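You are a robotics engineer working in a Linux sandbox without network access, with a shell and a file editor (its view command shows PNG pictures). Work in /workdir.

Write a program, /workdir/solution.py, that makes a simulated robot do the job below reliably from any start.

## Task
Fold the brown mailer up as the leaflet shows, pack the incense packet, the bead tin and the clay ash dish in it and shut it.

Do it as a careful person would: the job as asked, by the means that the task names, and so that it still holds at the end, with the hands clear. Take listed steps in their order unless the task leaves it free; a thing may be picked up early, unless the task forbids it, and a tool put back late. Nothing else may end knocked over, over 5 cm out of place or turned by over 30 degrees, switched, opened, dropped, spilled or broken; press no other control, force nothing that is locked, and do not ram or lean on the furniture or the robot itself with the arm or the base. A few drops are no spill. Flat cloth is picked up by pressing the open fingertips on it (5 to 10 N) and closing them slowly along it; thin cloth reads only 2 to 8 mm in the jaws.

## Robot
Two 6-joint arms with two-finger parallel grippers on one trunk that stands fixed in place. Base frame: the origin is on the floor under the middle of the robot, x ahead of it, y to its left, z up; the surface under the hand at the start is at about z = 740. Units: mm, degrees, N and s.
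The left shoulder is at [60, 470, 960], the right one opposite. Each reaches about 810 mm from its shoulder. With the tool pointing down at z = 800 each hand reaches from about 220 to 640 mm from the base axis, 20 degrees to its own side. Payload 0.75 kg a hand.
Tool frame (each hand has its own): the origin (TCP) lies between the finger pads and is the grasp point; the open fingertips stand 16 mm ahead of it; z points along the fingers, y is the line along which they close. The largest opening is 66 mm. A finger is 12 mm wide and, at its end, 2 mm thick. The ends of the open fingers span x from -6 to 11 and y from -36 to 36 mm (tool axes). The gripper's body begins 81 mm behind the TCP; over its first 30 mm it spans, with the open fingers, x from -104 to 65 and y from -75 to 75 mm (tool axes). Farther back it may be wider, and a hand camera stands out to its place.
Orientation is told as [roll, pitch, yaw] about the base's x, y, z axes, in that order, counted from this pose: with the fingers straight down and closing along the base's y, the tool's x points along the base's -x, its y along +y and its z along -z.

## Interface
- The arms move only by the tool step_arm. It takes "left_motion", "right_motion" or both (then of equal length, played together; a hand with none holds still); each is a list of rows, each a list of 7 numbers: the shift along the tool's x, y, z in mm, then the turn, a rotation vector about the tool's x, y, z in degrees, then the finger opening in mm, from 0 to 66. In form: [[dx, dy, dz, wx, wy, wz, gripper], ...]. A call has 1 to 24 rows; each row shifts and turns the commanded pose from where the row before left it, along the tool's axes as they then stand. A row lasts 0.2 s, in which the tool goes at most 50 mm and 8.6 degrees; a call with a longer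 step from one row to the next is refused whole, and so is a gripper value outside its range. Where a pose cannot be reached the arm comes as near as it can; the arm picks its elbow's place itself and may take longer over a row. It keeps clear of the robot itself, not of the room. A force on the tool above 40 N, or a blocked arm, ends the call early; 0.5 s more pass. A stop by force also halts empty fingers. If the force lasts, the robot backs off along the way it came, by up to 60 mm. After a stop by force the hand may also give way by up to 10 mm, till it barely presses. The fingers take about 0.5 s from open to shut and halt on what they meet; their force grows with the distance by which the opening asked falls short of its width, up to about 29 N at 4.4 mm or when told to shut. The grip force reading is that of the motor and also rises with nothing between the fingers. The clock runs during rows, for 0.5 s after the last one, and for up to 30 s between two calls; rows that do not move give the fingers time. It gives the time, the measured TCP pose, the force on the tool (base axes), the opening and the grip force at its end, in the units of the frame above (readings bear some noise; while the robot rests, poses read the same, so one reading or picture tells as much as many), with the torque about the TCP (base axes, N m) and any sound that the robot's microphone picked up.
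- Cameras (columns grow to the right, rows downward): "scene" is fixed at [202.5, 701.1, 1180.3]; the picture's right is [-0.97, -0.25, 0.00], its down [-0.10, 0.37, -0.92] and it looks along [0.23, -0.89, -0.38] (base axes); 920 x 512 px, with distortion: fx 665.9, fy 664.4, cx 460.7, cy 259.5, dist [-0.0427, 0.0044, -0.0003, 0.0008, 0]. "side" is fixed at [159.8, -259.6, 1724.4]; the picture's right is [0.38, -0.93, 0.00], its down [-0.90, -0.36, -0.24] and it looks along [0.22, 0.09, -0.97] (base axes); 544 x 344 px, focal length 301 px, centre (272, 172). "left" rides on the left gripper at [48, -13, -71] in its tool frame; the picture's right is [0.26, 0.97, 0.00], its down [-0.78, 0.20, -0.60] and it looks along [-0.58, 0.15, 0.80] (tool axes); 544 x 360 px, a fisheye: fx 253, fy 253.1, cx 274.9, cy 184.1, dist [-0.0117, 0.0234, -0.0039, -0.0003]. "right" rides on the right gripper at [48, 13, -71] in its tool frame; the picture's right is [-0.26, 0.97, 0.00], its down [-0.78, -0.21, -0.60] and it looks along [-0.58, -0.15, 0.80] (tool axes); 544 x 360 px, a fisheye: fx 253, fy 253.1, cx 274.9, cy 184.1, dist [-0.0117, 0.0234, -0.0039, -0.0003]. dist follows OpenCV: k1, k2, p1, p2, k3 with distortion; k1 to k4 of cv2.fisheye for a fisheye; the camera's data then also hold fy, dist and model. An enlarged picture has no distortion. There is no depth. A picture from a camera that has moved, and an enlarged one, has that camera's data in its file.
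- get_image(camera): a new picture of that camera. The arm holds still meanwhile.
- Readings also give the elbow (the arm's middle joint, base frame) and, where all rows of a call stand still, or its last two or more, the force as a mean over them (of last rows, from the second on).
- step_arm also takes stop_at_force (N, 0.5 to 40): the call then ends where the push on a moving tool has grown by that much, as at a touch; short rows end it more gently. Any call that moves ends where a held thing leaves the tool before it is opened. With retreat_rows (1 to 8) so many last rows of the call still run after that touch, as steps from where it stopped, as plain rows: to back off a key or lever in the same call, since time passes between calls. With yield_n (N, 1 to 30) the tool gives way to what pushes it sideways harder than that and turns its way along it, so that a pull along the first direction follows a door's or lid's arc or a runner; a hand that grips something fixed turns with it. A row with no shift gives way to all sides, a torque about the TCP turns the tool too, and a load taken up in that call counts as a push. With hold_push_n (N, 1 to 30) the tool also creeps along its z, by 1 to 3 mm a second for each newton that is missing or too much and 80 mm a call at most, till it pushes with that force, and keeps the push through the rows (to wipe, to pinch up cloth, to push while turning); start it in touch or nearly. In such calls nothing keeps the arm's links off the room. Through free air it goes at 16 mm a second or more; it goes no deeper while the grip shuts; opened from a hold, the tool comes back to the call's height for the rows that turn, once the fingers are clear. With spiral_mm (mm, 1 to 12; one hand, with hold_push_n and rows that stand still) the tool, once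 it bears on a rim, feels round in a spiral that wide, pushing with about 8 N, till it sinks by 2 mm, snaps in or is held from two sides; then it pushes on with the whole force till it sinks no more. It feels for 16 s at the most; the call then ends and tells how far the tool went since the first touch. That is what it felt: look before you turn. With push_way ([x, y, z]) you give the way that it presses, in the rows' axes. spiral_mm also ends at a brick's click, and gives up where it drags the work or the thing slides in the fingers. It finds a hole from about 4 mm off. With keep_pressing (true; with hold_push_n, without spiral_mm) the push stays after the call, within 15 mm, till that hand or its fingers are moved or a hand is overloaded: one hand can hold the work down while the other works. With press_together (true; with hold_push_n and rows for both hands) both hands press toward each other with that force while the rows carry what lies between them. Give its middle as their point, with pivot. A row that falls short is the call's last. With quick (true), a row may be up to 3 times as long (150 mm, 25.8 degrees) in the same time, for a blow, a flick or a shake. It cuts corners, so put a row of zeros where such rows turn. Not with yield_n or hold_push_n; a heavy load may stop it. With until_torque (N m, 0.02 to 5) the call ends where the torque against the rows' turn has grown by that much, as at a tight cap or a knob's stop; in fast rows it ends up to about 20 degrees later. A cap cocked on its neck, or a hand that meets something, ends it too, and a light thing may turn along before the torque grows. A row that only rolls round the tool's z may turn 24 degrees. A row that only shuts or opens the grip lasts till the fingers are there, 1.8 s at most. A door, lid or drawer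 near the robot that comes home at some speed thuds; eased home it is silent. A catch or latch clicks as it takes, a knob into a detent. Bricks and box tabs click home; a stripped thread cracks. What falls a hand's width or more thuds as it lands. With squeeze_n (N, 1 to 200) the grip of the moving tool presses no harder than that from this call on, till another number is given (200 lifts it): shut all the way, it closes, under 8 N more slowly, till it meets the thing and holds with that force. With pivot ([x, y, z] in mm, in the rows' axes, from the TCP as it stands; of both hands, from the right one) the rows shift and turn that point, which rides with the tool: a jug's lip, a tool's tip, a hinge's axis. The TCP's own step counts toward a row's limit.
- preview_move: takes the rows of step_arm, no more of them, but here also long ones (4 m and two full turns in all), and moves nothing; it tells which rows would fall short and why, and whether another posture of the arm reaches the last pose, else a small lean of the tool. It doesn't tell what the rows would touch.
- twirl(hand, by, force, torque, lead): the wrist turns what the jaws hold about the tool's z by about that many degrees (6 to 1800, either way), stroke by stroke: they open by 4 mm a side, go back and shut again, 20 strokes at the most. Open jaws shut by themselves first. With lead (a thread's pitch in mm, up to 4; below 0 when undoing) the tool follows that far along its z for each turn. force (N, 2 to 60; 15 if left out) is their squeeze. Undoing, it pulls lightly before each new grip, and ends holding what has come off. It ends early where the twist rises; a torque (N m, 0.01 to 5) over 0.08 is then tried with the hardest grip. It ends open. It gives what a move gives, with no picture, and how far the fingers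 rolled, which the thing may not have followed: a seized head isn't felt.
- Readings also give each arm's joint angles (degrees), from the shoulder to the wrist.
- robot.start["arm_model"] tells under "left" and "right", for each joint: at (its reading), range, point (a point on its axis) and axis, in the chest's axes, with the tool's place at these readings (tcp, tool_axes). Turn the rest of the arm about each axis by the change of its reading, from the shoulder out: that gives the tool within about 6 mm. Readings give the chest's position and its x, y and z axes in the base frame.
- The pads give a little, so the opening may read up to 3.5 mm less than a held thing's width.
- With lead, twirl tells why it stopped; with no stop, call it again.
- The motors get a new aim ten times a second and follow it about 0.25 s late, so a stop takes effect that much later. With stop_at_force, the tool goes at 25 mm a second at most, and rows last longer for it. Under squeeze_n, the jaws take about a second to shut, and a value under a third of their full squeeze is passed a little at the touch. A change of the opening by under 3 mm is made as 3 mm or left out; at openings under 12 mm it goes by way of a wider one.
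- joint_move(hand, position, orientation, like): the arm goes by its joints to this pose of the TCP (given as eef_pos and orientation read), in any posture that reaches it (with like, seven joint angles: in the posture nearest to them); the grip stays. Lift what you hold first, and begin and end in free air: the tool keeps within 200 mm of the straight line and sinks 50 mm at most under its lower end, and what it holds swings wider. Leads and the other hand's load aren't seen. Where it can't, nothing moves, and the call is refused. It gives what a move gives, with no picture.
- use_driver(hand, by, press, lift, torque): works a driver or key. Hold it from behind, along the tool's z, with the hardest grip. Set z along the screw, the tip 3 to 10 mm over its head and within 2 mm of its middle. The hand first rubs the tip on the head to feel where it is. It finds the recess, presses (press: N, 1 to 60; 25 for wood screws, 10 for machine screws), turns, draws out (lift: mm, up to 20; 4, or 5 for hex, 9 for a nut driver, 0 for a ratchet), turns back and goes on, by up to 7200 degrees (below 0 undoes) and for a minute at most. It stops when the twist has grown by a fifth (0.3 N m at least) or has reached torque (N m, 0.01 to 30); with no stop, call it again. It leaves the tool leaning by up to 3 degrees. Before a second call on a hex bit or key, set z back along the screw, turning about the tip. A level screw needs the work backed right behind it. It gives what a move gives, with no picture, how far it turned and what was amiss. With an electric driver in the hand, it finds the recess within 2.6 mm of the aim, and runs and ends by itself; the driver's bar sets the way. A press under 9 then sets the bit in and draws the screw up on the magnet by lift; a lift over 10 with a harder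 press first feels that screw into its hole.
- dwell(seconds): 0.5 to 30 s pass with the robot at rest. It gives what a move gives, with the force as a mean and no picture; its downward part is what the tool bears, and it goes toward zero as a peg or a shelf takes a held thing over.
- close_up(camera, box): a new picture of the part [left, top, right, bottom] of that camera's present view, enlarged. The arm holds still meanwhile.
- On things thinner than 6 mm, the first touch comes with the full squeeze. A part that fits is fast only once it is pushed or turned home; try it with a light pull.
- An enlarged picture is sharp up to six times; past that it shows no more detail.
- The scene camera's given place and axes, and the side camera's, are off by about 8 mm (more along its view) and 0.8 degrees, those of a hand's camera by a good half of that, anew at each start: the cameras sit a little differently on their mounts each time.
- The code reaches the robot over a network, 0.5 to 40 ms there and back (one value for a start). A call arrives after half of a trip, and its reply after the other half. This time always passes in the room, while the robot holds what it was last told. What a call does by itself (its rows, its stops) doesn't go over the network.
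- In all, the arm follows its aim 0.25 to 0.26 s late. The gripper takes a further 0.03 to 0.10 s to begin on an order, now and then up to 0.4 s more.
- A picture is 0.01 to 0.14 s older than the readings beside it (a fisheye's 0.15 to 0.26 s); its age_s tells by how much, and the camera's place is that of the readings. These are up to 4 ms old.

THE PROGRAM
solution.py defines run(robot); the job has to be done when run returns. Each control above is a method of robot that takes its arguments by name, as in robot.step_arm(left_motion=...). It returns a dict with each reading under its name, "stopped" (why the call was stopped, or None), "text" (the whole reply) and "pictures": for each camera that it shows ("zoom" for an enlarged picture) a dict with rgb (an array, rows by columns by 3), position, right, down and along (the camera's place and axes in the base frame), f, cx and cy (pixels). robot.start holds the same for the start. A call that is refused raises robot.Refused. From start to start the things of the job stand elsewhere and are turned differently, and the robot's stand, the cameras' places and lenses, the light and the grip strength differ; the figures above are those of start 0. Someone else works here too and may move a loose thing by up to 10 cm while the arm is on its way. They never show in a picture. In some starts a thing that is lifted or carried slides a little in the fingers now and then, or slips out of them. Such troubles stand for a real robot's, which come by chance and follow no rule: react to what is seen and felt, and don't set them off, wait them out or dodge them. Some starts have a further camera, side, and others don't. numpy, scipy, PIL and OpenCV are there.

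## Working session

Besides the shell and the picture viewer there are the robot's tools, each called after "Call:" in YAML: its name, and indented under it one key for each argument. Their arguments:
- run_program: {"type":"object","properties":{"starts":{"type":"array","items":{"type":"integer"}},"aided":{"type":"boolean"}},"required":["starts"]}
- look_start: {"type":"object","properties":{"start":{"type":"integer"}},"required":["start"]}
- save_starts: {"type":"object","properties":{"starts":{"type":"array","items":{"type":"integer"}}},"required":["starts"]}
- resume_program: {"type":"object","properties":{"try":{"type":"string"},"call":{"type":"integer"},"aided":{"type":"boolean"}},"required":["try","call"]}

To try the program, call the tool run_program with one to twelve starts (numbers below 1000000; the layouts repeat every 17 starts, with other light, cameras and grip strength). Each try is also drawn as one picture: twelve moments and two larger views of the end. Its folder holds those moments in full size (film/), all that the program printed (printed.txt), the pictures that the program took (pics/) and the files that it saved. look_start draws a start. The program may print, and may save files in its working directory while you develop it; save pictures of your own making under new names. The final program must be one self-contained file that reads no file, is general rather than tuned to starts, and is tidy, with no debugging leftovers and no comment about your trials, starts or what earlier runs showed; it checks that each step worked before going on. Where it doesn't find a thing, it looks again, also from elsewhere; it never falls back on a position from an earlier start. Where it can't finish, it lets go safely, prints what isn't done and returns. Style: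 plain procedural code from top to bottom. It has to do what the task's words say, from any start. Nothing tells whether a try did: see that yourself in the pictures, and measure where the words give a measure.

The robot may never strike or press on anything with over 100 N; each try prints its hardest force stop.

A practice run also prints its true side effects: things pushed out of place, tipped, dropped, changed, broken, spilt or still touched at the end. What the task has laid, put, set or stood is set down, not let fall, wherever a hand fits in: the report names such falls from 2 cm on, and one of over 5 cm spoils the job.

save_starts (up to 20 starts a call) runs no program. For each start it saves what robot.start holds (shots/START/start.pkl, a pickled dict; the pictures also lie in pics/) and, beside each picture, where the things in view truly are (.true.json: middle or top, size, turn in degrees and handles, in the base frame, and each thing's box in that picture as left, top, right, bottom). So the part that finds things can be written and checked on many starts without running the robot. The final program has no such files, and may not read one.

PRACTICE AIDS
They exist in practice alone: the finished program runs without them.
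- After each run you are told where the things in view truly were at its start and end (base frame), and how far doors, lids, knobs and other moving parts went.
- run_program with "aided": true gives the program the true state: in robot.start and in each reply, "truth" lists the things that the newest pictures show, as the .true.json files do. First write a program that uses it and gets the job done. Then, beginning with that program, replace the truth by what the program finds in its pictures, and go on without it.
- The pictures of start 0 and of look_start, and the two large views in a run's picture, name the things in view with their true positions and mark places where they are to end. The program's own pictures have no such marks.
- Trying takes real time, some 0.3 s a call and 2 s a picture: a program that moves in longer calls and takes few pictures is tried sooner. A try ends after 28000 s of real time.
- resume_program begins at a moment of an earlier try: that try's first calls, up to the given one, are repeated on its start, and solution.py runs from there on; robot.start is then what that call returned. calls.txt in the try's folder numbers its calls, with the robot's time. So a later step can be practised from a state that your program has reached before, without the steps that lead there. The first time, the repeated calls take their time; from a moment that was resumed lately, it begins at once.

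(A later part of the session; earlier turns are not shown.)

```bash
cd /workdir; cat see.py route.py fit.py
```

```text
from box import *

# ---------------------------------------------------------------- the table from above

CELL = 3.0
MAP = np.stack(np.meshgrid(np.arange(90, 820, CELL), np.arange(-780, 780, CELL), [TABLE], indexing="ij"), -1)[:, :, 0]


def from_above(camera, image, points):
    """A one-channel picture's values at points of the base frame; zero where they lie out of view."""
    ahead = (points - camera["position"]) @ camera["along"] > 0
    return sample(image.astype(np.float32), project(camera, points)) * ahead


def search_blank(camera, near=None):
    """How well the flat blank fits a picture at best, and its lie there; on the whole table, or near a place."""
    hue, _, good = tones(camera)
    hue, good = from_above(camera, hue, MAP), (from_above(camera, good, MAP) > 0.99).astype(np.float32)
    smooth = cv2.GaussianBlur(hue * good, (0, 0), 2) / (cv2.GaussianBlur(good, (0, 0), 2) + 1e-3)
    slopes = [np.clip(cv2.Sobel(smooth, -1, *way) / 8, -0.012, 0.012) / 0.012 * good for way in ((0, 1), (1, 0))]
    points, normals, crease = blank_marks()
    allowed, found = True if near is None else np.linalg.norm(MAP - near, axis=2) < 170, []
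    for yaw in np.arange(-180, 1, 3):
        cells = np.round(points[~crease] @ turn(Z, yaw).T / CELL).astype(int) + 100
        score = 0
        for slope, across in zip(slopes, (normals[~crease] @ turn(Z, yaw).T).T):
            stencil = np.zeros((201, 201), np.float32)
            np.add.at(stencil, (cells[:, 0], cells[:, 1]), across / len(cells))
            score = score + allowed * cv2.filter2D(slope, -1, stencil, borderType=cv2.BORDER_CONSTANT)
        found.append((score.max(), *MAP.reshape(-1, 3)[score.argmax(), :2], yaw))
    score, *lie = max(found)
    return score, lie


# ---------------------------------------------------------------- the things to pack

SIZES = {"incense packet": (70, 44), "bead tin": (50, 50), "clay ash dish": (49, 49)}
THING_HEIGHT = 17.5


def ramp(value, low, high):
    return np.clip((value - low) / (high - low), 0, 1)


def colours(camera):
    """How much each pixel is white, purple, teal, or brown like wood and card, judged against the table's colour."""
    red, green, blue = np.log(cv2.GaussianBlur(camera["rgb"].astype(np.float32), (0, 0), 0.8) + 6).transpose(2, 0, 1)
    table = (red - blue > 0.3) & (red > np.percentile(red, 60))
    light = red - np.median(red[table])
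    bluer, greener = (tone - np.median(tone[table]) for tone in (blue - red, green - red))
    return {"white": ramp(bluer, 0.15, 0.3) * ramp(light, -0.75, -0.5) * ramp(greener, 0.6, 0.45) * ramp(greener, -0.05, 0.05),
            "purple": ramp(bluer - 1.5 * greener, 0.4, 0.6) * ramp(bluer, 0.45, 0.6) * ramp(greener, 0.45, 0.3),
            "teal": ramp(greener, 0.5, 0.75) * ramp(np.abs(blue - green + 0.1), 0.45, 0.3),
            "brown": ramp(bluer, 0.3, 0.15) * ramp(np.abs(greener), 0.3, 0.2)}


def stencil(name, yaw, cell, inner, outer):
    """Weights that average a map over the band that lies so many mm outside a thing's rim."""
    (length, width), steps = SIZES[name], cell * np.arange(-int(58 / cell), int(58 / cell) + 1)
    u, v = steps[:, None] * cos(yaw) + steps * sin(yaw), steps * cos(yaw) - steps[:, None] * sin(yaw)
    rim = np.hypot(u, v) - width / 2 if length == width else np.maximum(np.abs(u) - length / 2, np.abs(v) - width / 2)
    band = ramp(rim, inner - cell / 2, inner + cell / 2) * ramp(rim, outer + cell / 2, outer - cell / 2)
    return (band / band.sum()).astype(np.float32)


def match_thing(camera, tints, name, points, yaws):
    """The best place for a thing among a grid of points at its foot, its yaw, and a score from 0 to 1."""
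    cell = points[1, 0, 0] - points[0, 0, 0]
    top = {tint: from_above(camera, image, points + THING_HEIGHT * Z) for tint, image in tints.items()}
    if name == "bead tin":
        terms = [(top["white"], -40, 0, 1), (top["white"], 0, 12, -1.3), (top["purple"], -20, 2, -3),
                 (top["teal"], -20, 8, -2)]
    elif name == "clay ash dish":
        foot = np.minimum(top["teal"], from_above(camera, tints["teal"], points + 6 * Z))
        terms = [(foot, -40, 0, 1), (foot, 0, 12, -1.3)]
    else:
        body = cv2.morphologyEx(np.maximum(tints["purple"], tints["white"]), cv2.MORPH_CLOSE, np.ones((5, 5), np.uint8))
        foot = np.minimum(from_above(camera, body, points + THING_HEIGHT * Z), from_above(camera, body, points))
        terms = [(foot, -40, 0, 0.6), (top["purple"], -5, 0, 0.45), (foot, 0, 10, -0.9)]
    found = []
    for yaw in yaws if name == "incense packet" else [0]:
        score = sum(weight * cv2.filter2D(image, -1, stencil(name, yaw, cell, inner, outer), borderType=cv2.BORDER_CONSTANT)
                    for image, inner, outer, weight in terms)
        found.append((score.max(), score.argmax(), yaw))
    score, index, yaw = max(found)
    return points.reshape(-1, 3)[index], yaw, score


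def patch(centre, reach, cell):
    steps = np.arange(-reach, reach + cell / 2, cell)
    return centre + steps[:, None, None] * X + steps[None, :, None] * Y


def spot_thing(camera, name, points):
    """A thing as a picture shows it among a coarse grid of points."""
    tints = colours(camera)
    place, yaw, _ = match_thing(camera, tints, name, points, np.arange(0, 180, 15))
    place, yaw, score = match_thing(camera, tints, name, patch(place, 66, 1.0), yaw + np.arange(-12, 13, 1.5))
    return SimpleNamespace(name=name, place=place, yaw=yaw, score=score, width=SIZES[name][1])
from see import *

# ---------------------------------------------------------------- ways through free air

def hand_parts(hand, grip):
    """Points all over each part of a hand, in the tool's axes from its fingertips."""
    def block(near, far):
        slices = np.linspace(near, far, int((far[0] - near[0]) / 16) + 2)
        return np.array([(x, y, -depth) for depth, x0, x1, y0, y1 in slices
                         for x in np.linspace(x0, x1, int((x1 - x0) / 20) + 2)
                         for y in np.linspace(y0, y1, int((y1 - y0) / 20) + 2)])

    jaw, side = (62, -28, 28, 0, 31), 13 * SIDE[hand]
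    finger = np.r_[block((0, -6, 6, 0, 2), jaw), block(jaw, (91, *jaw[1:]))] + grip / 2 * Y
    return [finger, finger * [1, -1, 1]] + [block((near, *span), (far, *span)) for near, far, span in (
        (91, 116, (-22, 18, -75, 75)), (116, 250, (-38, 38, -38, 38)), (86, 115, (20, 63, side - 25, side + 25)),
        (106, 151, (-117, -20, -25, 25)))]


def hand_points(hand, joints, grip):
    """The hand's points in the base frame, for each of some sets of joint angles."""
    points = np.concatenate(hand_parts(hand, grip)) + TIP
    return np.array([points @ R.T + p for p, R, _ in (forward(hand, q) for q in joints)])


def inside(points, outline):
    """Which points lie within a polygon."""
    a, b = np.array(outline, float), np.roll(outline, -1, 0)
    x, y = points[:, :1], points[:, 1:2]
    crossed = ((a[:, 1] > y) != (b[:, 1] > y)) & (x < a[:, 0] + (y - a[:, 1]) * (b - a)[:, 0] / ((b - a)[:, 1] + 1e-9))
    return crossed.sum(1) % 2 == 1


def mailer_points(job):
    """Points all over the panels of the mailer as it stands, in the base frame."""
    grid = patch(np.zeros(3), 280, 8.0).reshape(-1, 3)
    points = [grid[inside(grid, PANELS[name][3])] @ R.T + p for name, (R, p) in panel_poses(job.angles).items()]
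    return np.concatenate(points) @ job.frame.T + job.origin


def route(job, hand, tip, R, grip):
    """A joint path to a pose that keeps clear of the mailer, the table and the other hand, by a detour if need be."""
    start, goal, other = job.arm[hand].aim, tip_joints(hand, tip, R), job.arm[OTHER[hand]]
    if goal is None:
        raise Failed("the %s hand does not reach" % hand)
    things = cKDTree(np.r_[mailer_points(job), hand_points(OTHER[hand], [other.aim], other.grip)[0]])

    def room(joints):
        points = hand_points(hand, joints, max(grip, job.arm[hand].grip)).reshape(-1, 3)
        return min(things.query(points, distance_upper_bound=60)[0].min(), points[:, 2].min() - TABLE,
                   points[:, 0].min() - 140)

    wanted, tried = min(24, 0.8 * room([start]), 0.8 * room([goal])), []
    ends = [aim_pose(job, hand), (tip, R)]
    for out, up in ((0, 0), (0, 40), (50, 0), (40, 70), (100, 0), (0, 110), (90, 110), (40, 170)):
        by = [tip_joints(hand, p - out * SIDE[hand] * Y + up * Z, axes_there) for p, axes_there in ends]
        for stops in ([by[0]], [by[1]], by) if out or up else [[]]:
            if all(q is not None for q in stops):
                joints = [start, *stops, goal]
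                path = [row for a, b in zip(joints, joints[1:]) for row in joint_path(hand, a, b, grip)]
                tried.append((room([row[0] for row in path]), path))
                if tried[-1][0] >= wanted:
                    return path
    return max(tried, key=lambda entry: entry[0])[1]


def travel(job, hand, tip, R, grip=None, rest=0):
    """Swing a hand through free air to a pose."""
    path = route(job, hand, tip, R, job.arm[hand].grip if grip is None else grip)
    play(job, {hand: path + path[-1:] * rest})
    settle(job, hand)


def leaning(hand, tilt, toward, spin):
    """Tool axes tilted inward (toward 0) or forward (toward 90), and spun inward about the upright."""
    s = SIDE[hand]
    return axes([sin(tilt) * sin(toward), s * sin(tilt) * cos(toward), -cos(tilt)], turn(Z, s * spin) @ Y)


def looking_at(hand, target, R, distance):
    """A fingertip place in reach from which the hand's camera looks at the target, or beside it."""
    s = SIDE[hand]
    tip = target + R @ (TIP - np.array([48, 13 * s, -71]) - distance * np.array([-0.58, -0.15 * s, 0.8]))
    tip[2] = max(tip[2], TABLE + 75)
    tip[0] = max(tip[0], 290)
    for _ in range(30):
        if not discomfort(tip_joints(hand, tip, R)):
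            return tip
        tip = tip + 15 * unit([330, -300 * s, TABLE + 130] - tip)
    return None


def park(job, *hands):
    paths = {hand: route(job, hand, np.array([300, -300.0 * SIDE[hand], 980]), leaning(hand, 0, 0, 0), 66)
             for hand in hands}
    play(job, paths)
    for hand in hands:
        settle(job, hand)


def view_from(job, hand, eye, target):
    """Bring a hand's camera to a place and picture a target there, above the fingers."""
    s, sight = SIDE[hand], unit(target - eye)
    own = axes([-0.4, -0.1 * s, 0.91], [-0.26 * s, 0.97, 0])
    R = axes(sight, np.cross(Z, sight)) @ own.T
    travel(job, hand, eye + R @ (TIP - [48, 13 * s, -71]), R, 66, rest=2)
    return hand_view(job, hand)


# ---------------------------------------------------------------- calibration on the flat blank

CALIBRATION_VIEWS = [(10, 60, 20, 330), (35, 0, 40, 260), (40, -40, 90, 230), (10, 0, 100, 230), (25, 60, 60, 220),
                     (15, 180, 10, 230), (30, -20, -30, 220), (15, -70, -70, 230)]


def view_blank(job, hand, number):
    """Take one of the calibration views of the flat blank; None where it lies out of reach."""
    tilt, toward, spin, distance = CALIBRATION_VIEWS[number]
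    R = leaning(hand, tilt, toward, spin)
    tip = looking_at(hand, job.origin + job.frame @ [0, 50, 0] - 30 * SIDE[hand] * Y, R, distance)
    if tip is None:
        return None
    travel(job, hand, tip, R, 66, rest=2)
    return hand_view(job, hand)


def survey(job, hand, numbers):
    """Look at the flat blank from several sides with one hand, and follow it if it has been moved."""
    count = 0
    for number in numbers:
        view = view_blank(job, hand, number)
        if view is None:
            continue
        if not (count and note_blank(job, view, job.lie, 1.0 if count < 3 else 0.5)):
            score, lie = search_blank(view.camera, job.origin)
            if score < 0.25 or not note_blank(job, view, lie, 1.0):
                continue
            if np.linalg.norm(np.subtract(lie, job.lie)) > 35:
                job.lies.append(lie)
                count = 0
            view.lie = len(job.lies) - 1
        count += 1
        if count in (1, 3):
            calibrate(job)
    park(job, hand)
    return count
from route import *

# ---------------------------------------------------------------- the half-folded mailer in pictures

HINGES = list(PANELS)
FLAT = patch(np.zeros(3), 290, 1.0)
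OWNER = sum((k + 1) * inside(FLAT.reshape(-1, 3), panel[3]) for k, panel in enumerate(PANELS.values())).reshape(581, 581)


def edge_marks():
    """Points along the edges of both faces of each panel: the panel's number, the place, the way along, a crease flag."""
    marks = []
    for number, (name, (parent, point, out, outline)) in enumerate(PANELS.items()):
        children = [k + 1 for k, panel in enumerate(PANELS.values()) if panel[0] == name]
        for a, b in zip(np.array(outline, float), np.roll(outline, -1, 0)):
            count, (dx, dy) = int(round(np.linalg.norm(b - a) / 6)), unit(b - a)
            for share in (np.arange(count) + 0.5) / max(count, 1):
                x, y = a + (b - a) * share
                if parent and abs(np.subtract((x, y), point) @ out) < 0.1:
                    marks += [[number, x + out[0] * off, y + out[1] * off, side * CARD / 2, dx, dy, 0, 1]
                              for side, off in ((1, CARD / 2), (-1, -CARD / 4))]
                elif OWNER[round(x + 2 * dy) + 290, round(y - 2 * dx) + 290] not in children:
                    marks += [[number, x, y, side * CARD / 2, dx, dy, 0, 0] for side in (1, -1)]
    marks += [[0, s * x, t * y, CARD / 2, 0, 1, 0, 0] for s in (1, -1) for t in (1, -1) for x in (85, 88.2)
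              for y in (22, 28, 34)]
    marks = np.array(marks)
    return marks[:, 0].astype(int), marks[:, 1:4], marks[:, 4:7], marks[:, 7] > 0


MARK_PANEL, MARK_PLACE, MARK_WAY, MARK_CREASE = edge_marks()


def posed(state):
    """The panels' axes and places, and the marks with their ways, for a state: the lie, then the hinges' angles."""
    origin, frame = lie_frame(state[:3])
    poses = panel_poses(dict(zip(HINGES, state[3:]))).values()
    R, p = np.array([frame @ R for R, _ in poses]), np.array([origin + frame @ p for _, p in poses])
    return (R, p, np.einsum("nij,nj->ni", R[MARK_PANEL], MARK_PLACE) + p[MARK_PANEL],
            np.einsum("nij,nj->ni", R[MARK_PANEL], MARK_WAY))


def hidden(points, eye, R, p):
    """Which points lie behind a panel, as seen from an eye."""
    near, far = (points - p[:, None]) @ R, (eye - p[:, None]) @ R
    panel, mark = np.nonzero(near[..., 2] * far[..., 2] < 0)
    near, far = near[panel, mark], far[panel, 0]
    hit = near[:, :2] + (far - near)[:, :2] * (near[:, 2] / (near[:, 2] - far[:, 2]))[:, None]
    cell = np.clip(np.rint(hit).astype(int) + 290, 0, 580)
    return np.bincount(mark[OWNER[cell[:, 0], cell[:, 1]] == panel + 1], minlength=len(points)) > 0


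def unobstructed(camera, hands):
    """Where a picture shows neither a hand nor a forearm, given each hand's joints and opening."""
    free = np.ones(camera["rgb"].shape[:2], np.uint8)
    if camera.get("model") == "fisheye":
        rows, columns = np.indices(free.shape)
        free[np.hypot(columns - camera["cx"], rows - camera["cy"]) > 268] = 0
    for hand, (q, grip) in hands.items():
        p, R, (_, elbow, wrist, *_) = forward(hand, q)
        parts = [(part + TIP) @ R.T + p for part in hand_parts(hand, grip)]
        parts.append((np.linspace(elbow, wrist, 8)[:, None] + 40 * np.r_[np.eye(3), -np.eye(3)]).reshape(-1, 3))
        for part in parts:
            part = part[(part - camera["position"]) @ camera["along"] > 15]
            if len(part) > 2:
                cv2.fillConvexPoly(free, cv2.convexHull(np.clip(project(camera, part), -3000, 3000).astype(np.int32)), 0)
    return cv2.erode(free, np.ones((13, 13), np.uint8), borderValue=0).astype(np.float32)


def edge_maps(camera):
    """How strong an edge runs through each pixel, for eight ways of its normal, stacked one under the other."""
    red, green, blue = np.log(camera["rgb"].astype(np.float32) + 8).transpose(2, 0, 1)
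    channels = ((green, 1.1, 0.022), (2.5 * green - blue - 1.5 * red, 1.7, 0.011))
    v, u = np.mgrid[-9:10, -9:10]
    maps = []
    for angle in np.arange(8) * 22.5:
        across, along, square = u * cos(angle) + v * sin(angle), v * cos(angle) - u * sin(angle), 0
        for image, width, scale in channels:
            kernel = across * np.exp(-0.5 * ((across / width) ** 2 + (along / 3.5) ** 2))
            square = square + cv2.filter2D(image, -1, kernel / np.sum(kernel * across) / scale) ** 2
        maps.append(np.sqrt(square))
    return np.array(maps)


def new_sight(camera, hands):
    """A picture made ready for matching."""
    maps = edge_maps(camera)
    strong = np.clip((maps - 0.6 * np.roll(maps, 4, 0)) / [0.6 + cv2.GaussianBlur(m, (0, 0), 7) for m in maps], 0, 1.5)
    wide = [cv2.GaussianBlur(cv2.dilate(m, np.ones((5, 5), np.uint8)), (0, 0), 1.5) for m in strong]
    return SimpleNamespace(camera=camera, free=unobstructed(camera, hands), change=np.zeros(6), strong=np.vstack(strong),
                           wide=np.vstack(wide))


def marks_in(sight, state, pose):
    """The marks that a picture can show: their numbers, pixels, normals, and the top row of their edge maps."""
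    (R, p, points, ways), camera = pose, nudged(sight.camera, sight.change)
    at = project(camera, points)
    index = np.flatnonzero((sample(sight.free, at) > 0.99) & (~MARK_CREASE | (state[3 + MARK_PANEL] > 35)))
    index = index[~hidden(points[index], camera["position"], R, p)]
    along = project(camera, points[index] + ways[index]) - at[index]
    length = np.linalg.norm(along, axis=1)
    across = np.c_[-along[:, 1], along[:, 0]] / length[:, None]
    layer = np.rint(np.degrees(np.arctan2(across[:, 1], across[:, 0])) / 22.5) % 8
    return index, at[index], across, np.c_[0 * layer, layer * len(sight.free)], np.minimum(length, 1)


def agreement(sights, state):
    """For each mark that a picture can show, by how much more than by chance an edge runs through it."""
    pose, values = posed(state), []
    for sight in sights:
        _, at, _, layer, weight = marks_in(sight, state, pose)
        values.append(weight * (sample(sight.wide, at + layer) - 1))
    return np.concatenate(values)


def search_lie(sights, state, reach):
    """The state with the lie that fits the pictures best, within some reach of its own."""
    steps = 4.0 * np.arange(-(reach // 4), reach // 4 + 1)
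    shifts, yaws = patch(np.zeros(3), steps[-1], 4.0).reshape(-1, 3), steps[np.abs(steps) <= reach / 3 + 4] / 2
    pose, score = posed(state), -0.005 * (np.linalg.norm(shifts, axis=1) + 2 * np.abs(yaws)[:, None])
    for sight in sights:
        index, _, _, layer, weight = (values[::3] for values in marks_in(sight, state, pose))
        middle, camera = np.array([*state[:2], 0]), nudged(sight.camera, sight.change)
        for row, yaw in zip(score, yaws):
            at = project(camera, (pose[2][index] - middle) @ turn(Z, yaw).T + middle + shifts[:, None])
            row += (sample(sight.free, at) * (sample(sight.wide, at + layer) - 1)) @ weight
    row, column = np.unravel_index(score.argmax(), score.shape)
    return state + np.r_[shifts[column, :2], yaws[row], np.zeros(len(HINGES))]


def search_hinge(sights, state, name):
    """The state with the angle of one hinge that fits the pictures best."""
    k, most = 3 + HINGES.index(name), 40 if name.endswith(("inner", "top")) else 125
    tried = [np.where(np.arange(len(state)) == k, angle, state) for angle in np.r_[state[k], np.arange(-21, most, 3.0)]]
    return max(tried, key=lambda other: agreement(sights, other).sum() - 0.03 * abs(other[k] - state[k]))


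def refine(sights, state, doubt, reaches):
    """Move a state, and the cameras a little, till the marks lie on edges."""
    count, first, offsets = len(state), state, np.arange(-8, 8.1, 0.5)
    prior = np.diag(1 / np.r_[doubt, [1, 1, 1, 0.35, 0.35, 0.35] * len(sights)] ** 2)
    for reach in reaches:
        pose, rows = posed(state), []
        motion = np.stack([posed(state + 0.01 * e)[2] - pose[2] for e in np.eye(count)], -1) * 100
        for k, sight in enumerate(sights):
            index, at, across, layer, weight = marks_in(sight, state, pose)
            camera, points = nudged(sight.camera, sight.change), pose[2][index]
            grid = (at + layer)[:, None] + offsets[:, None] * across[:, None]
            distance, strength = nearest_peaks(sample(sight.strong, grid) * (np.abs(offsets) <= reach + 1), offsets, reach)
            gain = np.stack([np.sum((project(camera, points + 0.1 * e) - at) * across, 1) * 10 for e in np.eye(3)], 1)
            slope = np.zeros((len(index), len(prior)))
            slope[:, :count] = np.einsum("ni,nij->nj", gain, motion[index])
            slope[:, count + 6 * k:][:, :6] = np.c_[-gain, np.radians(np.cross(gain, points - camera["position"]))]
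            rows.append((slope, distance, 0.15 * weight * strength))
        so_far = np.concatenate([state - first] + [sight.change for sight in sights])
        step = robust_step(*map(np.concatenate, zip(*rows)), max(1.5, reach / 2), prior, so_far)[0]
        state = state + step[:count]
        for sight, change in zip(sights, step[count:].reshape(-1, 6)):
            sight.change = sight.change + change
    return state


def match_mailer(sights, state, firm, unsure, reach):
    """The share of the marks that lie on edges in some pictures at best, and the mailer's state then."""
    doubt = np.r_[5, 5, 2, [0.3 if name in firm else 5 for name in HINGES]]
    for sight in sights:
        sight.change = np.zeros(6)
    state = search_lie(sights, state, reach)
    for reaches in ((6, 5, 4), (4, 3, 2.5, 2)):
        for name in unsure:
            state = search_hinge(sights, state, name)
        state = refine(sights, search_lie(sights, state, 12), doubt, reaches)
    values = agreement(sights, state)
    return np.sum(values > 0) / max(len(values), 150), state


LOOKOUTS = [((90, -130, 280), (0, 10, 40)), ((210, -55, 240), (0, 0, 40)), ((170, -90, 340), (0, 10, 40))]


def look(job, hand, *unsure):
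    """Measure with a free hand's camera how the mailer lies and is folded; gives the first of the pictures."""
    sights, mirror = [], np.array([SIDE[hand], 1, 1])
    states = [np.r_[job.lie, [job.angles[name] for name in HINGES]]]
    if not job.holds and 8 < job.angles["back"] < 60:
        states = [np.r_[job.lie, tipped, states[0][4:]] for tipped in (0, job.angles["back"])]
    loose = [name for name in HINGES if name not in job.firm]
    for eye, target in LOOKOUTS:
        view = view_from(job, hand, job.origin + job.frame @ (mirror * eye), job.origin + job.frame @ (mirror * target))
        sights.append(new_sight(view.camera, {h: (true_joints(job, h), job.reply[h + "_opening"]) for h in SIDE}))
        if len(sights) == 1:
            continue
        share, found = 0, states[0]
        for hinges, reach, wanted in ((unsure, 24, 1), (unsure, 120, 0.72), (loose, 120, 0.66)):
            for state in states if share < wanted else []:
                score, fitted = match_mailer(sights, state, job.firm, hinges, reach)
                if score > share + 0.03:
                    share, found = score, fitted
        job.probe(("look", hand, unsure, found, share, sights))
        moved = np.linalg.norm(found[:3] - job.lie) > 15
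        if share > (0.7 if len(sights) < len(LOOKOUTS) else 0.62) + 0.07 * moved:
            set_lie(job, found[:3])
            job.angles.update((name, angle) for name, angle in zip(HINGES, found[3:]) if name in loose + ["base"])
            return sights[0].camera
    raise Failed("could not make out the mailer")
```

```bash
cd /workdir; sed -n 1,300p work.py
```

```text
from fit import *

# ---------------------------------------------------------------- working in the mailer's frame

def placed_station(job, p, R, grip, push=NO_PUSH):
    return job.origin + job.frame @ np.asarray(p, float), job.frame @ R, grip, job.frame @ np.asarray(push, float)


def box_path(job, hand, stations, step=25.0):
    return line_path(job, hand, [placed_station(job, *station) for station in stations], step)


def move(job, hand, stations, step=25.0, rest=0, **options):
    """Take the fingertips through stations of (tip, axes, opening[, push]) in the mailer's frame."""
    path = box_path(job, hand, stations, step)
    play(job, {hand: path + path[-1:] * rest}, **options)


def approach(job, hand, p, R, grip, away):
    """Swing a hand to a place some way off a pose, then bring it there straight and exactly."""
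    travel(job, hand, *placed_station(job, np.add(p, away), R, grip)[:3])
    arrive(job, hand, box_path(job, hand, [(p, R, grip)]))


def box_pose(job, hand):
    """The aim of a hand's fingertips, in the mailer's frame."""
    p, R = aim_pose(job, hand)
    return job.frame.T @ (p - job.origin), job.frame.T @ R


def leave(job, hand, *shifts):
    """Take a hand straight away by some shifts in the mailer's frame."""
    p, R = box_pose(job, hand)
    move(job, hand, [(q, R, job.arm[hand].grip) for q in p + np.cumsum(shifts, 0)])


def tool(along, closing, camera=-Y):
    """Tool axes, of the two that point and close alike, with the hand's camera more to the given side."""
    R = axes(along, closing)
    return R if R[:, 0] @ camera > 0 else axes(along, -np.asarray(closing))


def inward(hand, tilt, swing=0.0):
    """The way the fingers point when the hand leans out to its own side, swung about the upright toward the lid."""
    return -np.array([SIDE[hand] * sin(tilt) * cos(swing), sin(tilt) * sin(swing), cos(tilt)])


def hold_down(job, hand, x, y, R, force=20, grip=0):
    """Press the fingertips on flat card, so that the mailer stays where it is."""
    p = np.array([SIDE[hand] * x, y, CARD + np.abs(R[2]) @ [5, 2, 0]])
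    approach(job, hand, p + 5 * Z, R, grip, 60 * Z - 30 * R[:, 2])
    move(job, hand, [(p, R, grip), (p, R, grip, -force * Z)], step=6)


def level(job, hand):
    """Roll a hand that presses with two fingertips till both bear alike; on one alone the mailer would pivot."""
    arm = job.arm[hand]
    for _ in range(7):
        torque, (p, R) = job.frame[:, 0] @ job.reply[hand + "_wrist_torque"], box_pose(job, hand)
        job.probe(("level", round(torque, 2)))
        if abs(torque) < 0.33:
            return
        move(job, hand, [(p, turn(X, 0.8 * torque) @ R, arm.grip, job.frame.T @ arm.push)])


def let_go(job, hand):
    """Take a hand off the mailer, if it holds it."""
    take, (p, R), grip = job.holds.pop(hand, None), box_pose(job, hand), job.arm[hand].grip
    if take in (hold_side, hold_lid):
        move(job, hand, [(p, R, 0)] + [(p, R, 30)] * 3 + [(p - max(60, 95 - p[2]) * R[:, 2], R, 30)], squeeze_n=200)
    elif take:
        move(job, hand, [(p, R, grip), (p + 8 * Z, R, grip)], step=6)
        leave(job, hand, 40 * Z - 50 * R[:, 2])


def hold(job, hand, take, alone=True):
    """Have a hand hold the mailer in a given way; only then does the other let go."""
    if job.holds.get(hand) is not take:
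        let_go(job, hand)
        take(job, hand)
        job.holds[hand] = take
    if alone:
        let_go(job, OTHER[hand])


def back_off(job):
    """After trouble, open the fingers a little and take both hands away the way they point."""
    for hand in sorted(SIDE, key=lambda hand: hand in job.holds):
        for share in (1, 0.5, 0.25):
            try:
                p, R = box_pose(job, hand)
                if hand in job.holds:
                    let_go(job, hand)
                elif p[2] < 260:
                    grip = min(66, max(24, job.reply[hand + "_opening"] + 8))
                    way = share * np.clip(115 - p[2], 70, 115) * unit(0.2 * Z - R[:, 2])
                    move(job, hand, [(p, R, grip)] * 3 + [(p + way, R, grip)], step=15, squeeze_n=200)
                break
            except Failed:
                continue
    park(job, *SIDE)


def slide(job, lie):
    """Slide the mailer to a new lie with the hands that hold it, and let go."""
    count = int(max(np.linalg.norm((lie - job.lie)[:2]) / 10, abs(lie[2] - job.lie[2]) / 4)) + 2
    paths = {}
    for hand in job.holds:
        p, R = box_pose(job, hand)
        push = (-3 if job.holds[hand] is hold_side else -8) * Z
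        poses = [(origin + frame @ p, frame @ R) for origin, frame in map(lie_frame, np.linspace(job.lie, lie, count))]
        stations = [(b, axes_there, job.arm[hand].grip, push + (2.5 * unit(b - a + 1e-6) if k else 0))
                    for k, ((a, _), (b, axes_there)) in enumerate(zip(poses[:1] + poses, poses))]
        paths[hand] = line_path(job, hand, stations, 40)
    play(job, paths)
    set_lie(job, lie)
    for hand in SIDE:
        let_go(job, hand)


def drag(job, lie):
    """Slide the flat blank to a new lie with a hand pressed on each outer wall."""
    for hand, s in SIDE.items():
        ways = [(origin + frame @ [125 * s, 0, CARD + 1], frame @ job.frame.T)
                for origin, frame in map(lie_frame, np.linspace(job.lie, lie, 8))]
        R = min((turn(Z, share * (job.lie[2] - lie[2])) @ leaning(hand, tilt, 35, 0)
                 for tilt in (8, 16, 24, 32, 0) for share in (0.5, 0, 1)),
                key=lambda R: sum(discomfort(tip_joints(hand, tip + up * Z, swung @ R)) for tip, swung in ways
                                  for up in (0, 70)))
        hold_down(job, hand, 125, 0, job.frame.T @ R, force=8)
        job.holds[hand] = hold_down
    slide(job, lie)


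def pry(job, hand, pivot, out, length, angle):
    """Tip up a flap that lies flat: one fingertip presses at its crease while the other grips its far edge."""
    grip, pivot, press = min(66.0, length + 5), np.array([*pivot, CARD]), -26 * Z
    flat = -np.degrees((CARD - 0.5) / grip)

    def pose(angle, width):
        across = out * cos(angle) + Z * sin(angle)
        return pivot + across * width / 2, tool(out * sin(angle) - Z * cos(angle), across, -Y - 0.1 * SIDE[hand] * X)

    p, R = pose(flat, grip)
    approach(job, hand, p + 6 * Z, R, grip, 50 * Z)
    job.probe('hover')
    move(job, hand, [(p, R, grip), (p, R, grip, press)], step=5)
    job.probe('press')
    move(job, hand, [(*pose(flat, length), length - 15, press)], rest=5, squeeze_n=10)
    width = job.reply[hand + "_opening"]
    job.probe('shut')
    caught = abs(width - length) < 9 and job.reply[hand + "_grip_force"] > 4
    if not caught:
        angle = flat
    move(job, hand, [(*pose(a, width), length - 15, press) for a in np.linspace(flat, angle, 7)[1:]], step=10)
    job.probe('up')
    width = job.reply[hand + "_opening"]
    caught = caught and width > length - 10
    grip = min(66.0, width + 5)
    p, R = pose(angle, grip)
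    move(job, hand, [(*pose(angle, width), grip, press), (p, R, grip, press / 3), (p + 3 * Z, R, grip)], step=10,
         rest=1, squeeze_n=200)
    leave(job, hand, 15 * Z - 20 * R[:, 2])
    return caught


def between(keys, value):
    """The row of a table that belongs to a value of its first column, read between the rows."""
    keys = np.array(keys, float)
    return [np.interp(value, keys[:, 0], column) for column in keys.T[1:]]


def finger_at(point, R, facing, grip=66):
    """The pose in which the tip of one open finger is at a point, with its inner face turned a given way."""
    return point + grip / 2 * R[:, 1] * np.sign(R[:, 1] @ facing), R, grip


def swing(job, hand, pose, first, last, step=12):
    move(job, hand, [pose(a) for a in np.linspace(first, last, int(abs(last - first) / 6) + 2)], step=step)


def behind_back_wall(angle):
    """The left hand's pose with one open finger behind the back wall, as that stands at an angle."""
    tilt, swung, roll = between([(18, 65, 0, 12), (50, 71, 5, 45), (70, 71, 16, 66), (90, 69, 27, 84),
                                 (110, 64, 40, 104), (144, 55, 55, 123)], angle)
    facing = turn(X, roll) @ Z
    touch = np.array([-74, 54, CARD / 2]) + turn(X, angle) @ [0, 50, -CARD / 2]
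    return finger_at(touch, tool(inward("left", tilt, swung), facing, -Y - Z), facing)


def behind_front_wall(angle, lift=0.0, grip=66):
    """The left hand's pose with one open finger carrying the front wall, the base tipped up by lift."""
    lean = angle + lift
    way = np.array([0, -cos(lean), sin(lean)])
    crease = np.array([-40, 54 - 108 * cos(lift), CARD / 2 + 108 * sin(lift)]) + CARD / 2 * np.cross(X, way)
    if lean < 90:
        touch = crease + 63 * way - np.interp(lean, [15, 50, 90], [12, 25, 15 + lift / 4]) * Z
    else:
        touch = crease + (48 - lift / 4) * way
    return finger_at(touch, tool(inward("left", lift / 4), Y, X), Y, grip)


def on_back_ear(angle, grip=0):
    """The left hand's pose with the flat back ear between its fingers, as the back wall stands at an angle."""
    up = turn(X, angle) @ Y
    return np.array([-106, 54, CARD / 2]) + 32 * up, tool(X * sin(45) - up * cos(45), np.cross(X, up), -X), grip


def crease(job, hand, pose, push, seconds=8):
    """Keep a flap pressed over for a while, so that its crease takes the bend."""
    move(job, hand, [(*pose, push)], step=10)
    job.robot.dwell(seconds=seconds)


def hold_outer_wall(job, hand):
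    """Press an outer wall on the table with two fingertips, first rocking it down if it is tipped up."""
    R, s = tool(inward(hand, 40), Y, SIDE[hand] * X), SIDE[hand]
    lift = max(job.angles.pop("base", 0) + 20, 35)

    def pose(angle):
        return np.array([142 * s, 87 - 95 * cos(angle), CARD + 3 + 95 * sin(angle)]), R, 66

    travel(job, hand, *placed_station(job, *pose(lift))[:3])
    swing(job, hand, pose, lift, 3)
    move(job, hand, [pose(0), (*pose(0), -26 * Z)], step=6)
    level(job, hand)


def hold_back_wall(job, hand):
    """Press the back wall on the table while it still lies flat."""
    hold_down(job, hand, 72, 100, axes(inward(hand, 35, 15), turn(Z, 200) @ X))


def tip_base(job):
    """By the front wall tip up the base and rock it down again, so that the back wall comes off the table."""
    def pose(lift):
        return behind_front_wall(np.interp(lift, [0, 12, 70], [18, 32, 40]), lift)

    p, R, grip = pose(0)
    approach(job, "left", p - 8 * Y, R, grip, 50 * Z)
    swing(job, "left", pose, 0, 77)
    job.robot.dwell(seconds=4)
    swing(job, "left", pose, 77, 36)
    leave(job, "left", [-30, -10, 60])
    job.angles.update(base=35, back=35, front=22)
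    hold(job, "right", hold_outer_wall)


def raise_front_wall(job, angle):
    p, R, grip = behind_front_wall(angle)
    approach(job, "left", p - 8 * Y, R, grip, 50 * Z)
    swing(job, "left", behind_front_wall, angle, 138)
    crease(job, "left", behind_front_wall(145), 25 * np.array([0, sin(20), -cos(20)]))
    job.probe("front")
    swing(job, "left", behind_front_wall, 134, 70)
    leave(job, "left", [-20, 0, 70])


def lift_back_wall(job):
    p, R, grip = on_back_ear(50, 50)
    approach(job, "left", p, R, grip, -60 * R[:, 2])
    move(job, "left", [(p, R, 0)], rest=4, squeeze_n=200)
    swing(job, "left", on_back_ear, 50, 104)
    job.robot.dwell(seconds=4)
    swing(job, "left", on_back_ear, 104, 60)
    p, R, grip = on_back_ear(60, 30)
    move(job, "left", [(p, R, grip), (p, R, grip), (p - 50 * R[:, 2], R, grip)])


def raise_back_wall(job, angle):
    p, R, grip = behind_back_wall(angle - 18)
    approach(job, "left", p - 75 * X, R, grip, 20 * Z)
    move(job, "left", [(p, R, grip)], step=12)
    swing(job, "left", behind_back_wall, angle - 18, 138)
    crease(job, "left", behind_back_wall(145), 20 * np.array([0, -sin(15), -cos(15)]))
    job.probe("back")
    swing(job, "left", behind_back_wall, 134, 66)
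    leave(job, "left", [-90, 10, 20])


def behind_ear(hand, wall, wall_angle, angle):
    """A pose with one fingertip low on an ear's outer face; a push higher up would bend the wall instead."""
    name, s, end = "%s %s ear" % (hand, wall), SIDE[hand], 1 if wall == "back" else -1
    R, p = panel_poses({wall: wall_angle, name: max(angle, -10)})[name]
    short = max(-10 - angle, 0) * 0.7
    tilt, swung, grip = between({"back": [(10, 50, 22, 40), (60, 50, 10, 22), (90, 50, -2, 20), (125, 50, -12, 0)],
                                 "front": [(10, 48, -14, 40), (60, 48, -8, 22), (90, 48, -5, 20), (125, 48, 0, 0)]}[wall],
                                angle)
    along = inward(hand, tilt, swung)
    hand_axes = tool(along, np.cross(along, Z), -Z)
    off = CARD / 2 + abs(R[:, 2] @ hand_axes[:, 0]) * 5.5
    return finger_at(p + R @ [130 * s, 68 * end, -off] + short * end * Y, hand_axes, -end * Y, grip + short)


def fold_ear(job, hand, wall, wall_angle, reach=148):
    """Sweep an ear inward, well past its place."""
    s = SIDE[hand]

    def pose(angle):
        return behind_ear(hand, wall, wall_angle, angle)
```

```bash
cd /workdir; sed -n 301,600p work.py
```

```text
    p, R, grip = pose(-46)
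    approach(job, hand, p, R, grip, 50 * s * X + 20 * Z)
    swing(job, hand, pose, -46, 40)
    job.probe(wall)
    swing(job, hand, pose, 40, reach)
    crease(job, hand, pose(reach), -1.0 * s * X)
    job.probe(wall)
    swing(job, hand, pose, reach, 125)
    leave(job, hand, 25 * s * X + 3 * Z, 55 * s * X + 25 * Z)


def square_front_wall(job):
    """Push the front wall upright again, till its ears stand on the floor."""
    def pose(angle):
        return behind_front_wall(angle, grip=40)

    approach(job, "left", *pose(70), 45 * Z)
    swing(job, "left", pose, 70, 96, step=6)
    job.probe("front")
    swing(job, "left", pose, 96, 78)
    leave(job, "left", 70 * Z)


def square_back_wall(job):
    """Push the back wall upright again with shut fingers, till its ears stand on the floor."""
    def pose(angle):
        return np.array([-76, 54, CARD / 2]) + turn(X, angle) @ [0, 50, -CARD / 2 - 2], behind_back_wall(105)[1], 0

    approach(job, "left", *pose(55), [-70, 25, 15])
    swing(job, "left", pose, 55, 95, step=6)
    job.probe("back")
    swing(job, "left", pose, 95, 72)
    leave(job, "left", [-85, 35, 25])


def hold_floor(job, hand):
    """Press the mailer's floor down with one open finger, the hand astride the side wall on its own side."""
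    R = tool(inward(hand, -3), X, Y)
    p, _, grip = finger_at(np.array([SIDE[hand] * 58, -18, CARD]), R, SIDE[hand] * X)
    approach(job, hand, p + 5 * Z, R, grip, 80 * Z)
    move(job, hand, [(p, R, grip), (p, R, grip, -18 * Z)], step=6)


def on_inner_wall(hand, outer, top, inner, reach):
    """A point on the outer face of an inner wall, some way from its crease."""
    R, p = panel_poses({hand + " outer": outer, hand + " top": top, hand + " inner": inner})[hand + " inner"]
    return p + R @ [SIDE[hand] * (163.2 + reach), -14, -CARD / 2]


def raise_side(job, hand):
    """Slip a finger under the tipped-up inner wall, and by it raise the outer wall and bend its top over."""
    s, R = SIDE[hand], tool(inward(hand, 55), X, -Y)
    start = np.array([240 * s, -14, 4.5])
    approach(job, hand, *finger_at(start, R, Z), 50 * Z)
    folds = [(outer, 3) for outer in range(5, 95, 8)] + [(91, top) for top in range(12, 60, 10)]
    stations = [finger_at(on_inner_wall(hand, outer, top, 14, 40), R, Z) for outer, top in folds]
    move(job, hand, [finger_at(start - 30 * s * X, R, Z)] + stations[:6], step=14)
    job.probe("half")
    move(job, hand, stations[6:], step=14)
    job.probe("raised")
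    job.robot.dwell(seconds=3)
    move(job, hand, stations[:5:-1])
    leave(job, hand, 50 * s * X + 30 * Z)


def astride(hand, x, z, out, tilt=0, push=0):
    """A pose with one fingertip in the box at x and z and the other outside the side wall, clear of the lid."""
    s, R = SIDE[hand], turn(X, 10) @ tool(inward(hand, tilt), X, Y)
    return (*finger_at(np.array([s * x, -8, z]), R, s * X, (out - x) / cos(tilt)), -push * Z)


ROLL = [(195, 92, 245, 12), (100, 96, 150, 12), (78, 91, 128, 12), (66, 80, 112, 12), (61, 68, 104, 12), (60, 59, 96, 12, 1),
        (59, 50, 94, 10, 2), (57, 39, 93.5, 8, 2), (56, 26, 94, 4, 2), (56, 12, 94, 0, 2), (56, 4, 94, 0, 4)]
ROLL_AGAIN = [(96, 100, 152, 15), (96, 78, 152, 15), (96, 64, 150, 15), (72, 65, 122, 15), (56, 66, 104, 15), (55, 64, 97, 14)]


def bent(job, hand):
    """By how much an inner wall is bent against its outer wall."""
    return job.angles[hand + " top"] + job.angles[hand + " inner"]


def roll_side(job, hand):
    """Sweep the inner wall over the ears with one finger, down to the floor, while the other comes down outside."""
    stations = [astride(hand, *station) for station in (ROLL_AGAIN + ROLL[5:] if bent(job, hand) > 90 else ROLL)]
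    approach(job, hand, *stations[0][:3], 40 * Z)
    move(job, hand, stations[1:3], step=14)
    move(job, hand, stations[3:], step=6)
    job.probe("down")


def clamp_side(job, hand):
    """Pinch a rolled side shut at its foot, which grips the ears in it, and press the mailer on the table."""
    move(job, hand, [astride(hand, 84, 4, 94.5, 0, 4)], step=2, squeeze_n=200)
    p, R = astride(hand, 85, 4, 95)[:2]
    move(job, hand, [(p, R, 0, -4 * Z)], rest=3)
    move(job, hand, [(p, R, 0, -20 * Z)], squeeze_n=9)
    job.probe("clamped")


def seat_side(job, hand, clicks):
    """From the clamp, take the side higher up and wipe it down till its tabs have clicked into their slots."""
    p, R = astride(hand, 85, 4, 95)[:2]
    for squeeze in (9, 14, 22):
        move(job, hand, [(p, R, 0), (p, R, 14), (p, R, 14), (p + 13 * Z, R, 14)], step=6)
        move(job, hand, [(p + 13 * Z, R, 0)], rest=5, squeeze_n=squeeze)
        move(job, hand, [(p + 11 * Z, R, 0, -10 * Z), (p, R, 0, -20 * Z)], step=3, rest=1)
        if job.clicks > clicks:
            return
    raise Failed("the tabs of the %s side did not click home" % hand)


def hold_side(job, hand):
    """Pinch a finished side from above, higher than what lies in the box, and press it on the table."""
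    p, R = astride(hand, 84, 34, 96)[:2]
    approach(job, hand, p, R, 30, -55 * R[:, 2])
    move(job, hand, [(p, R, 0)], rest=4, squeeze_n=16)
    if not 5 < job.reply[hand + "_opening"] < 14:
        raise Failed("the %s hand did not catch the side" % hand)
    move(job, hand, [(p, R, 0, -12 * Z)])


# ---------------------------------------------------------------- the lid

def lid_pose(name, **angles):
    """The turn and shift of a panel of the lid, with the mailer folded up."""
    return panel_poses({"back": 89, **{key.replace("_", " "): angle for key, angle in angles.items()}})[name]


def from_side(hand, tilt, swung=0):
    """Tool axes for a hand that reaches in from its own side, closing level."""
    along = inward(hand, tilt, swung)
    return tool(along, np.cross(along, Z), -Z)


def over_flap(hand):
    """A pose with the standing tuck flap between the fingers, taken from above."""
    R, p = lid_pose("flap")
    return p + R @ [8 * SIDE[hand], 250, 0], tool(inward(hand, 25), Y, SIDE[hand] * X), 0


def on_flap(hand, angle, grip=0):
    """A pose with a corner of the tuck flap between the fingers."""
    s, (R, p) = SIDE[hand], lid_pose("flap", flap=angle)
    return p + R @ [58 * s, 254, 0], R @ tool([-s * cos(8), -sin(8), 0], Z, Y), grip


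def round_wing(hand, angle):
    """A pose with the front finger's tip on the outer face of a wing, and the other finger behind the lid."""
    s, (R, p) = SIDE[hand], lid_pose(hand + " wing", **{hand + "_wing": angle})
    swung, grip, push = between([(0, 30, 0, 0), (30, 26, 0, 0.8), (60, 12, 44, 1.4), (90, 0, 52, 2), (105, 0, 49, 2),
                                 (120, 0, 39, 2), (140, 0, 29, 1.6), (160, 0, 17, 1)], angle)
    return (*finger_at(p + R @ [122 * s, 174, -CARD / 2], from_side(hand, 70, swung), Y, grip),
            push * (R[:, 2] if angle < 100 else -s * X))


def round_corner(lid, flap, reach, push=0):
    """The left hand's pose with one fingertip on the tuck flap and the other, as far as it reaches, on the lid."""
    (R1, p1), (R2, p2) = lid_pose("lid", lid=lid), lid_pose("flap", lid=lid, flap=flap)
    R = turn(X, np.interp(lid, [10, 60], [0, 20])) @ tool(inward("left", 16), Y, X)
    touch, across = p2 + R2 @ [18, 222 + reach, -CARD / 2], R[:, 1] * np.sign(R[1, 1])
    grip = min(66, ((touch - p1) @ R1[:, 2] + CARD / 2 + 2) / -(across @ R1[:, 2]))
    return *finger_at(touch, R, Y, grip), push * R2[:, 2]


CLOSING = [(0, 55, 38), (6, 76, 38), (14, 98, 38), (24, 114, 36), (38, 120, 33), (52, 120, 31), (62, 117, 29), (71, 112, 27)]


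def on_side_top(hand):
    return np.array([88.5 * SIDE[hand], -6, 71.5]), from_side(hand, 67), 62


def hold_side_top(job, hand):
    """Press the mailer on the table with both fingers laid on the top of a side wall, clear of the lid's way."""
    p, R, grip = on_side_top(hand)
    approach(job, hand, p + 6 * Z, R, grip, 20 * Z - 40 * R[:, 2])
    move(job, hand, [(p, R, grip), (p, R, grip, -15 * Z)], step=6)
    level(job, hand)


def insist(job, hand, times=2):
    """Lead the commands by what the hand falls short of its aim, against something that yields."""
    arm = job.arm[hand]
    for _ in range(times):
        if np.linalg.norm(aim_pose(job, hand)[0] - tip_pose(job, hand)[0]) > 2.5:
            arm.drift = arm.drift + 0.8 * np.clip(arm.aim - true_joints(job, hand), -1.5, 1.5)
            play(job, {hand: [held_row(job, hand)]})


def pinch(job, hand, pose, depth):
    """Slide the open fingers over card and shut them on it."""
    p, R, _ = pose
    approach(job, hand, p, R, 44, -depth * R[:, 2])
    move(job, hand, [(p, R, 0)], rest=4, squeeze_n=200)
    if not 1 < job.reply[hand + "_opening"] < 5:
        raise Failed("the %s hand did not catch the card" % hand)


def unpinch(job, hand, depth, grip=44):
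    p, R = box_pose(job, hand)
    move(job, hand, [(p, R, grip)] * 3 + [(p - depth * R[:, 2], R, grip)])


def hold_lid(job, hand):
    """Take the tuck flap from above and press the mailer on the table through its lid."""
    pinch(job, hand, over_flap(hand), 60)
    move(job, hand, [(*over_flap(hand), -16 * Z)])


def fold_wing(job, hand):
    """Sweep a wing round and squeeze it toward the lid, well past its place."""
    def pose(angle):
        return round_wing(hand, angle)

    approach(job, hand, *pose(-22)[:3], 50 * SIDE[hand] * X + 20 * Y + 20 * Z)
    for a, b in ((-22, 30), (30, 60), (60, 90), (90, 120), (120, 156)):
        swing(job, hand, pose, a, b)
        job.probe(b)
    job.robot.dwell(seconds=8)
    job.probe("squeezed")
    swing(job, hand, pose, 156, 90)
    leave(job, hand, 60 * SIDE[hand] * X + 20 * Z)
    job.probe("left")


def fold_flap(job, hand):
    """Take the tuck flap by a corner and bend it over."""
    def pose(angle):
        return (*on_flap(hand, angle), angle / 75 * Y)

    pinch(job, hand, on_flap(hand, 0), 70)
    swing(job, hand, pose, 0, 100)
    job.robot.dwell(seconds=4)
    job.probe("flap")
    swing(job, hand, pose, 100, 56)
    unpinch(job, hand, 70, 30)


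def tuck_flap(job):
    """Bring the lid down by its front corner, with the tuck flap bent in behind the front wall."""
    approach(job, "left", *round_corner(0, 35, 38)[:3], 30 * Z)
    for station in CLOSING:
        move(job, "left", [round_corner(*station)], step=7)
        insist(job, "left")
        job.probe(station)


def on_lid(lid, along, push=0):
    """The left hand's pose with its rear fingertip on the lid and the other in front of the mailer."""
    R1, p1 = lid_pose("lid", lid=lid)
    R = turn(X, np.interp(lid, [65, 90], [20, 8])) @ tool(inward("left", 16), Y, X)
    return *finger_at(p1 + R1 @ [18, along, -CARD / 2 - 2], R, -Y), push * R1[:, 2]


def close_lid(job):
    """Press the lid home, and keep it down till its crease has taken the bend."""
    for station in ((71, 184, 1), (78, 188, 2), (84, 192, 3), (90, 195, 4), (90, 195, 10)):
        move(job, "left", [on_lid(*station)], step=7, rest=1)
    job.robot.dwell(seconds=10)
```

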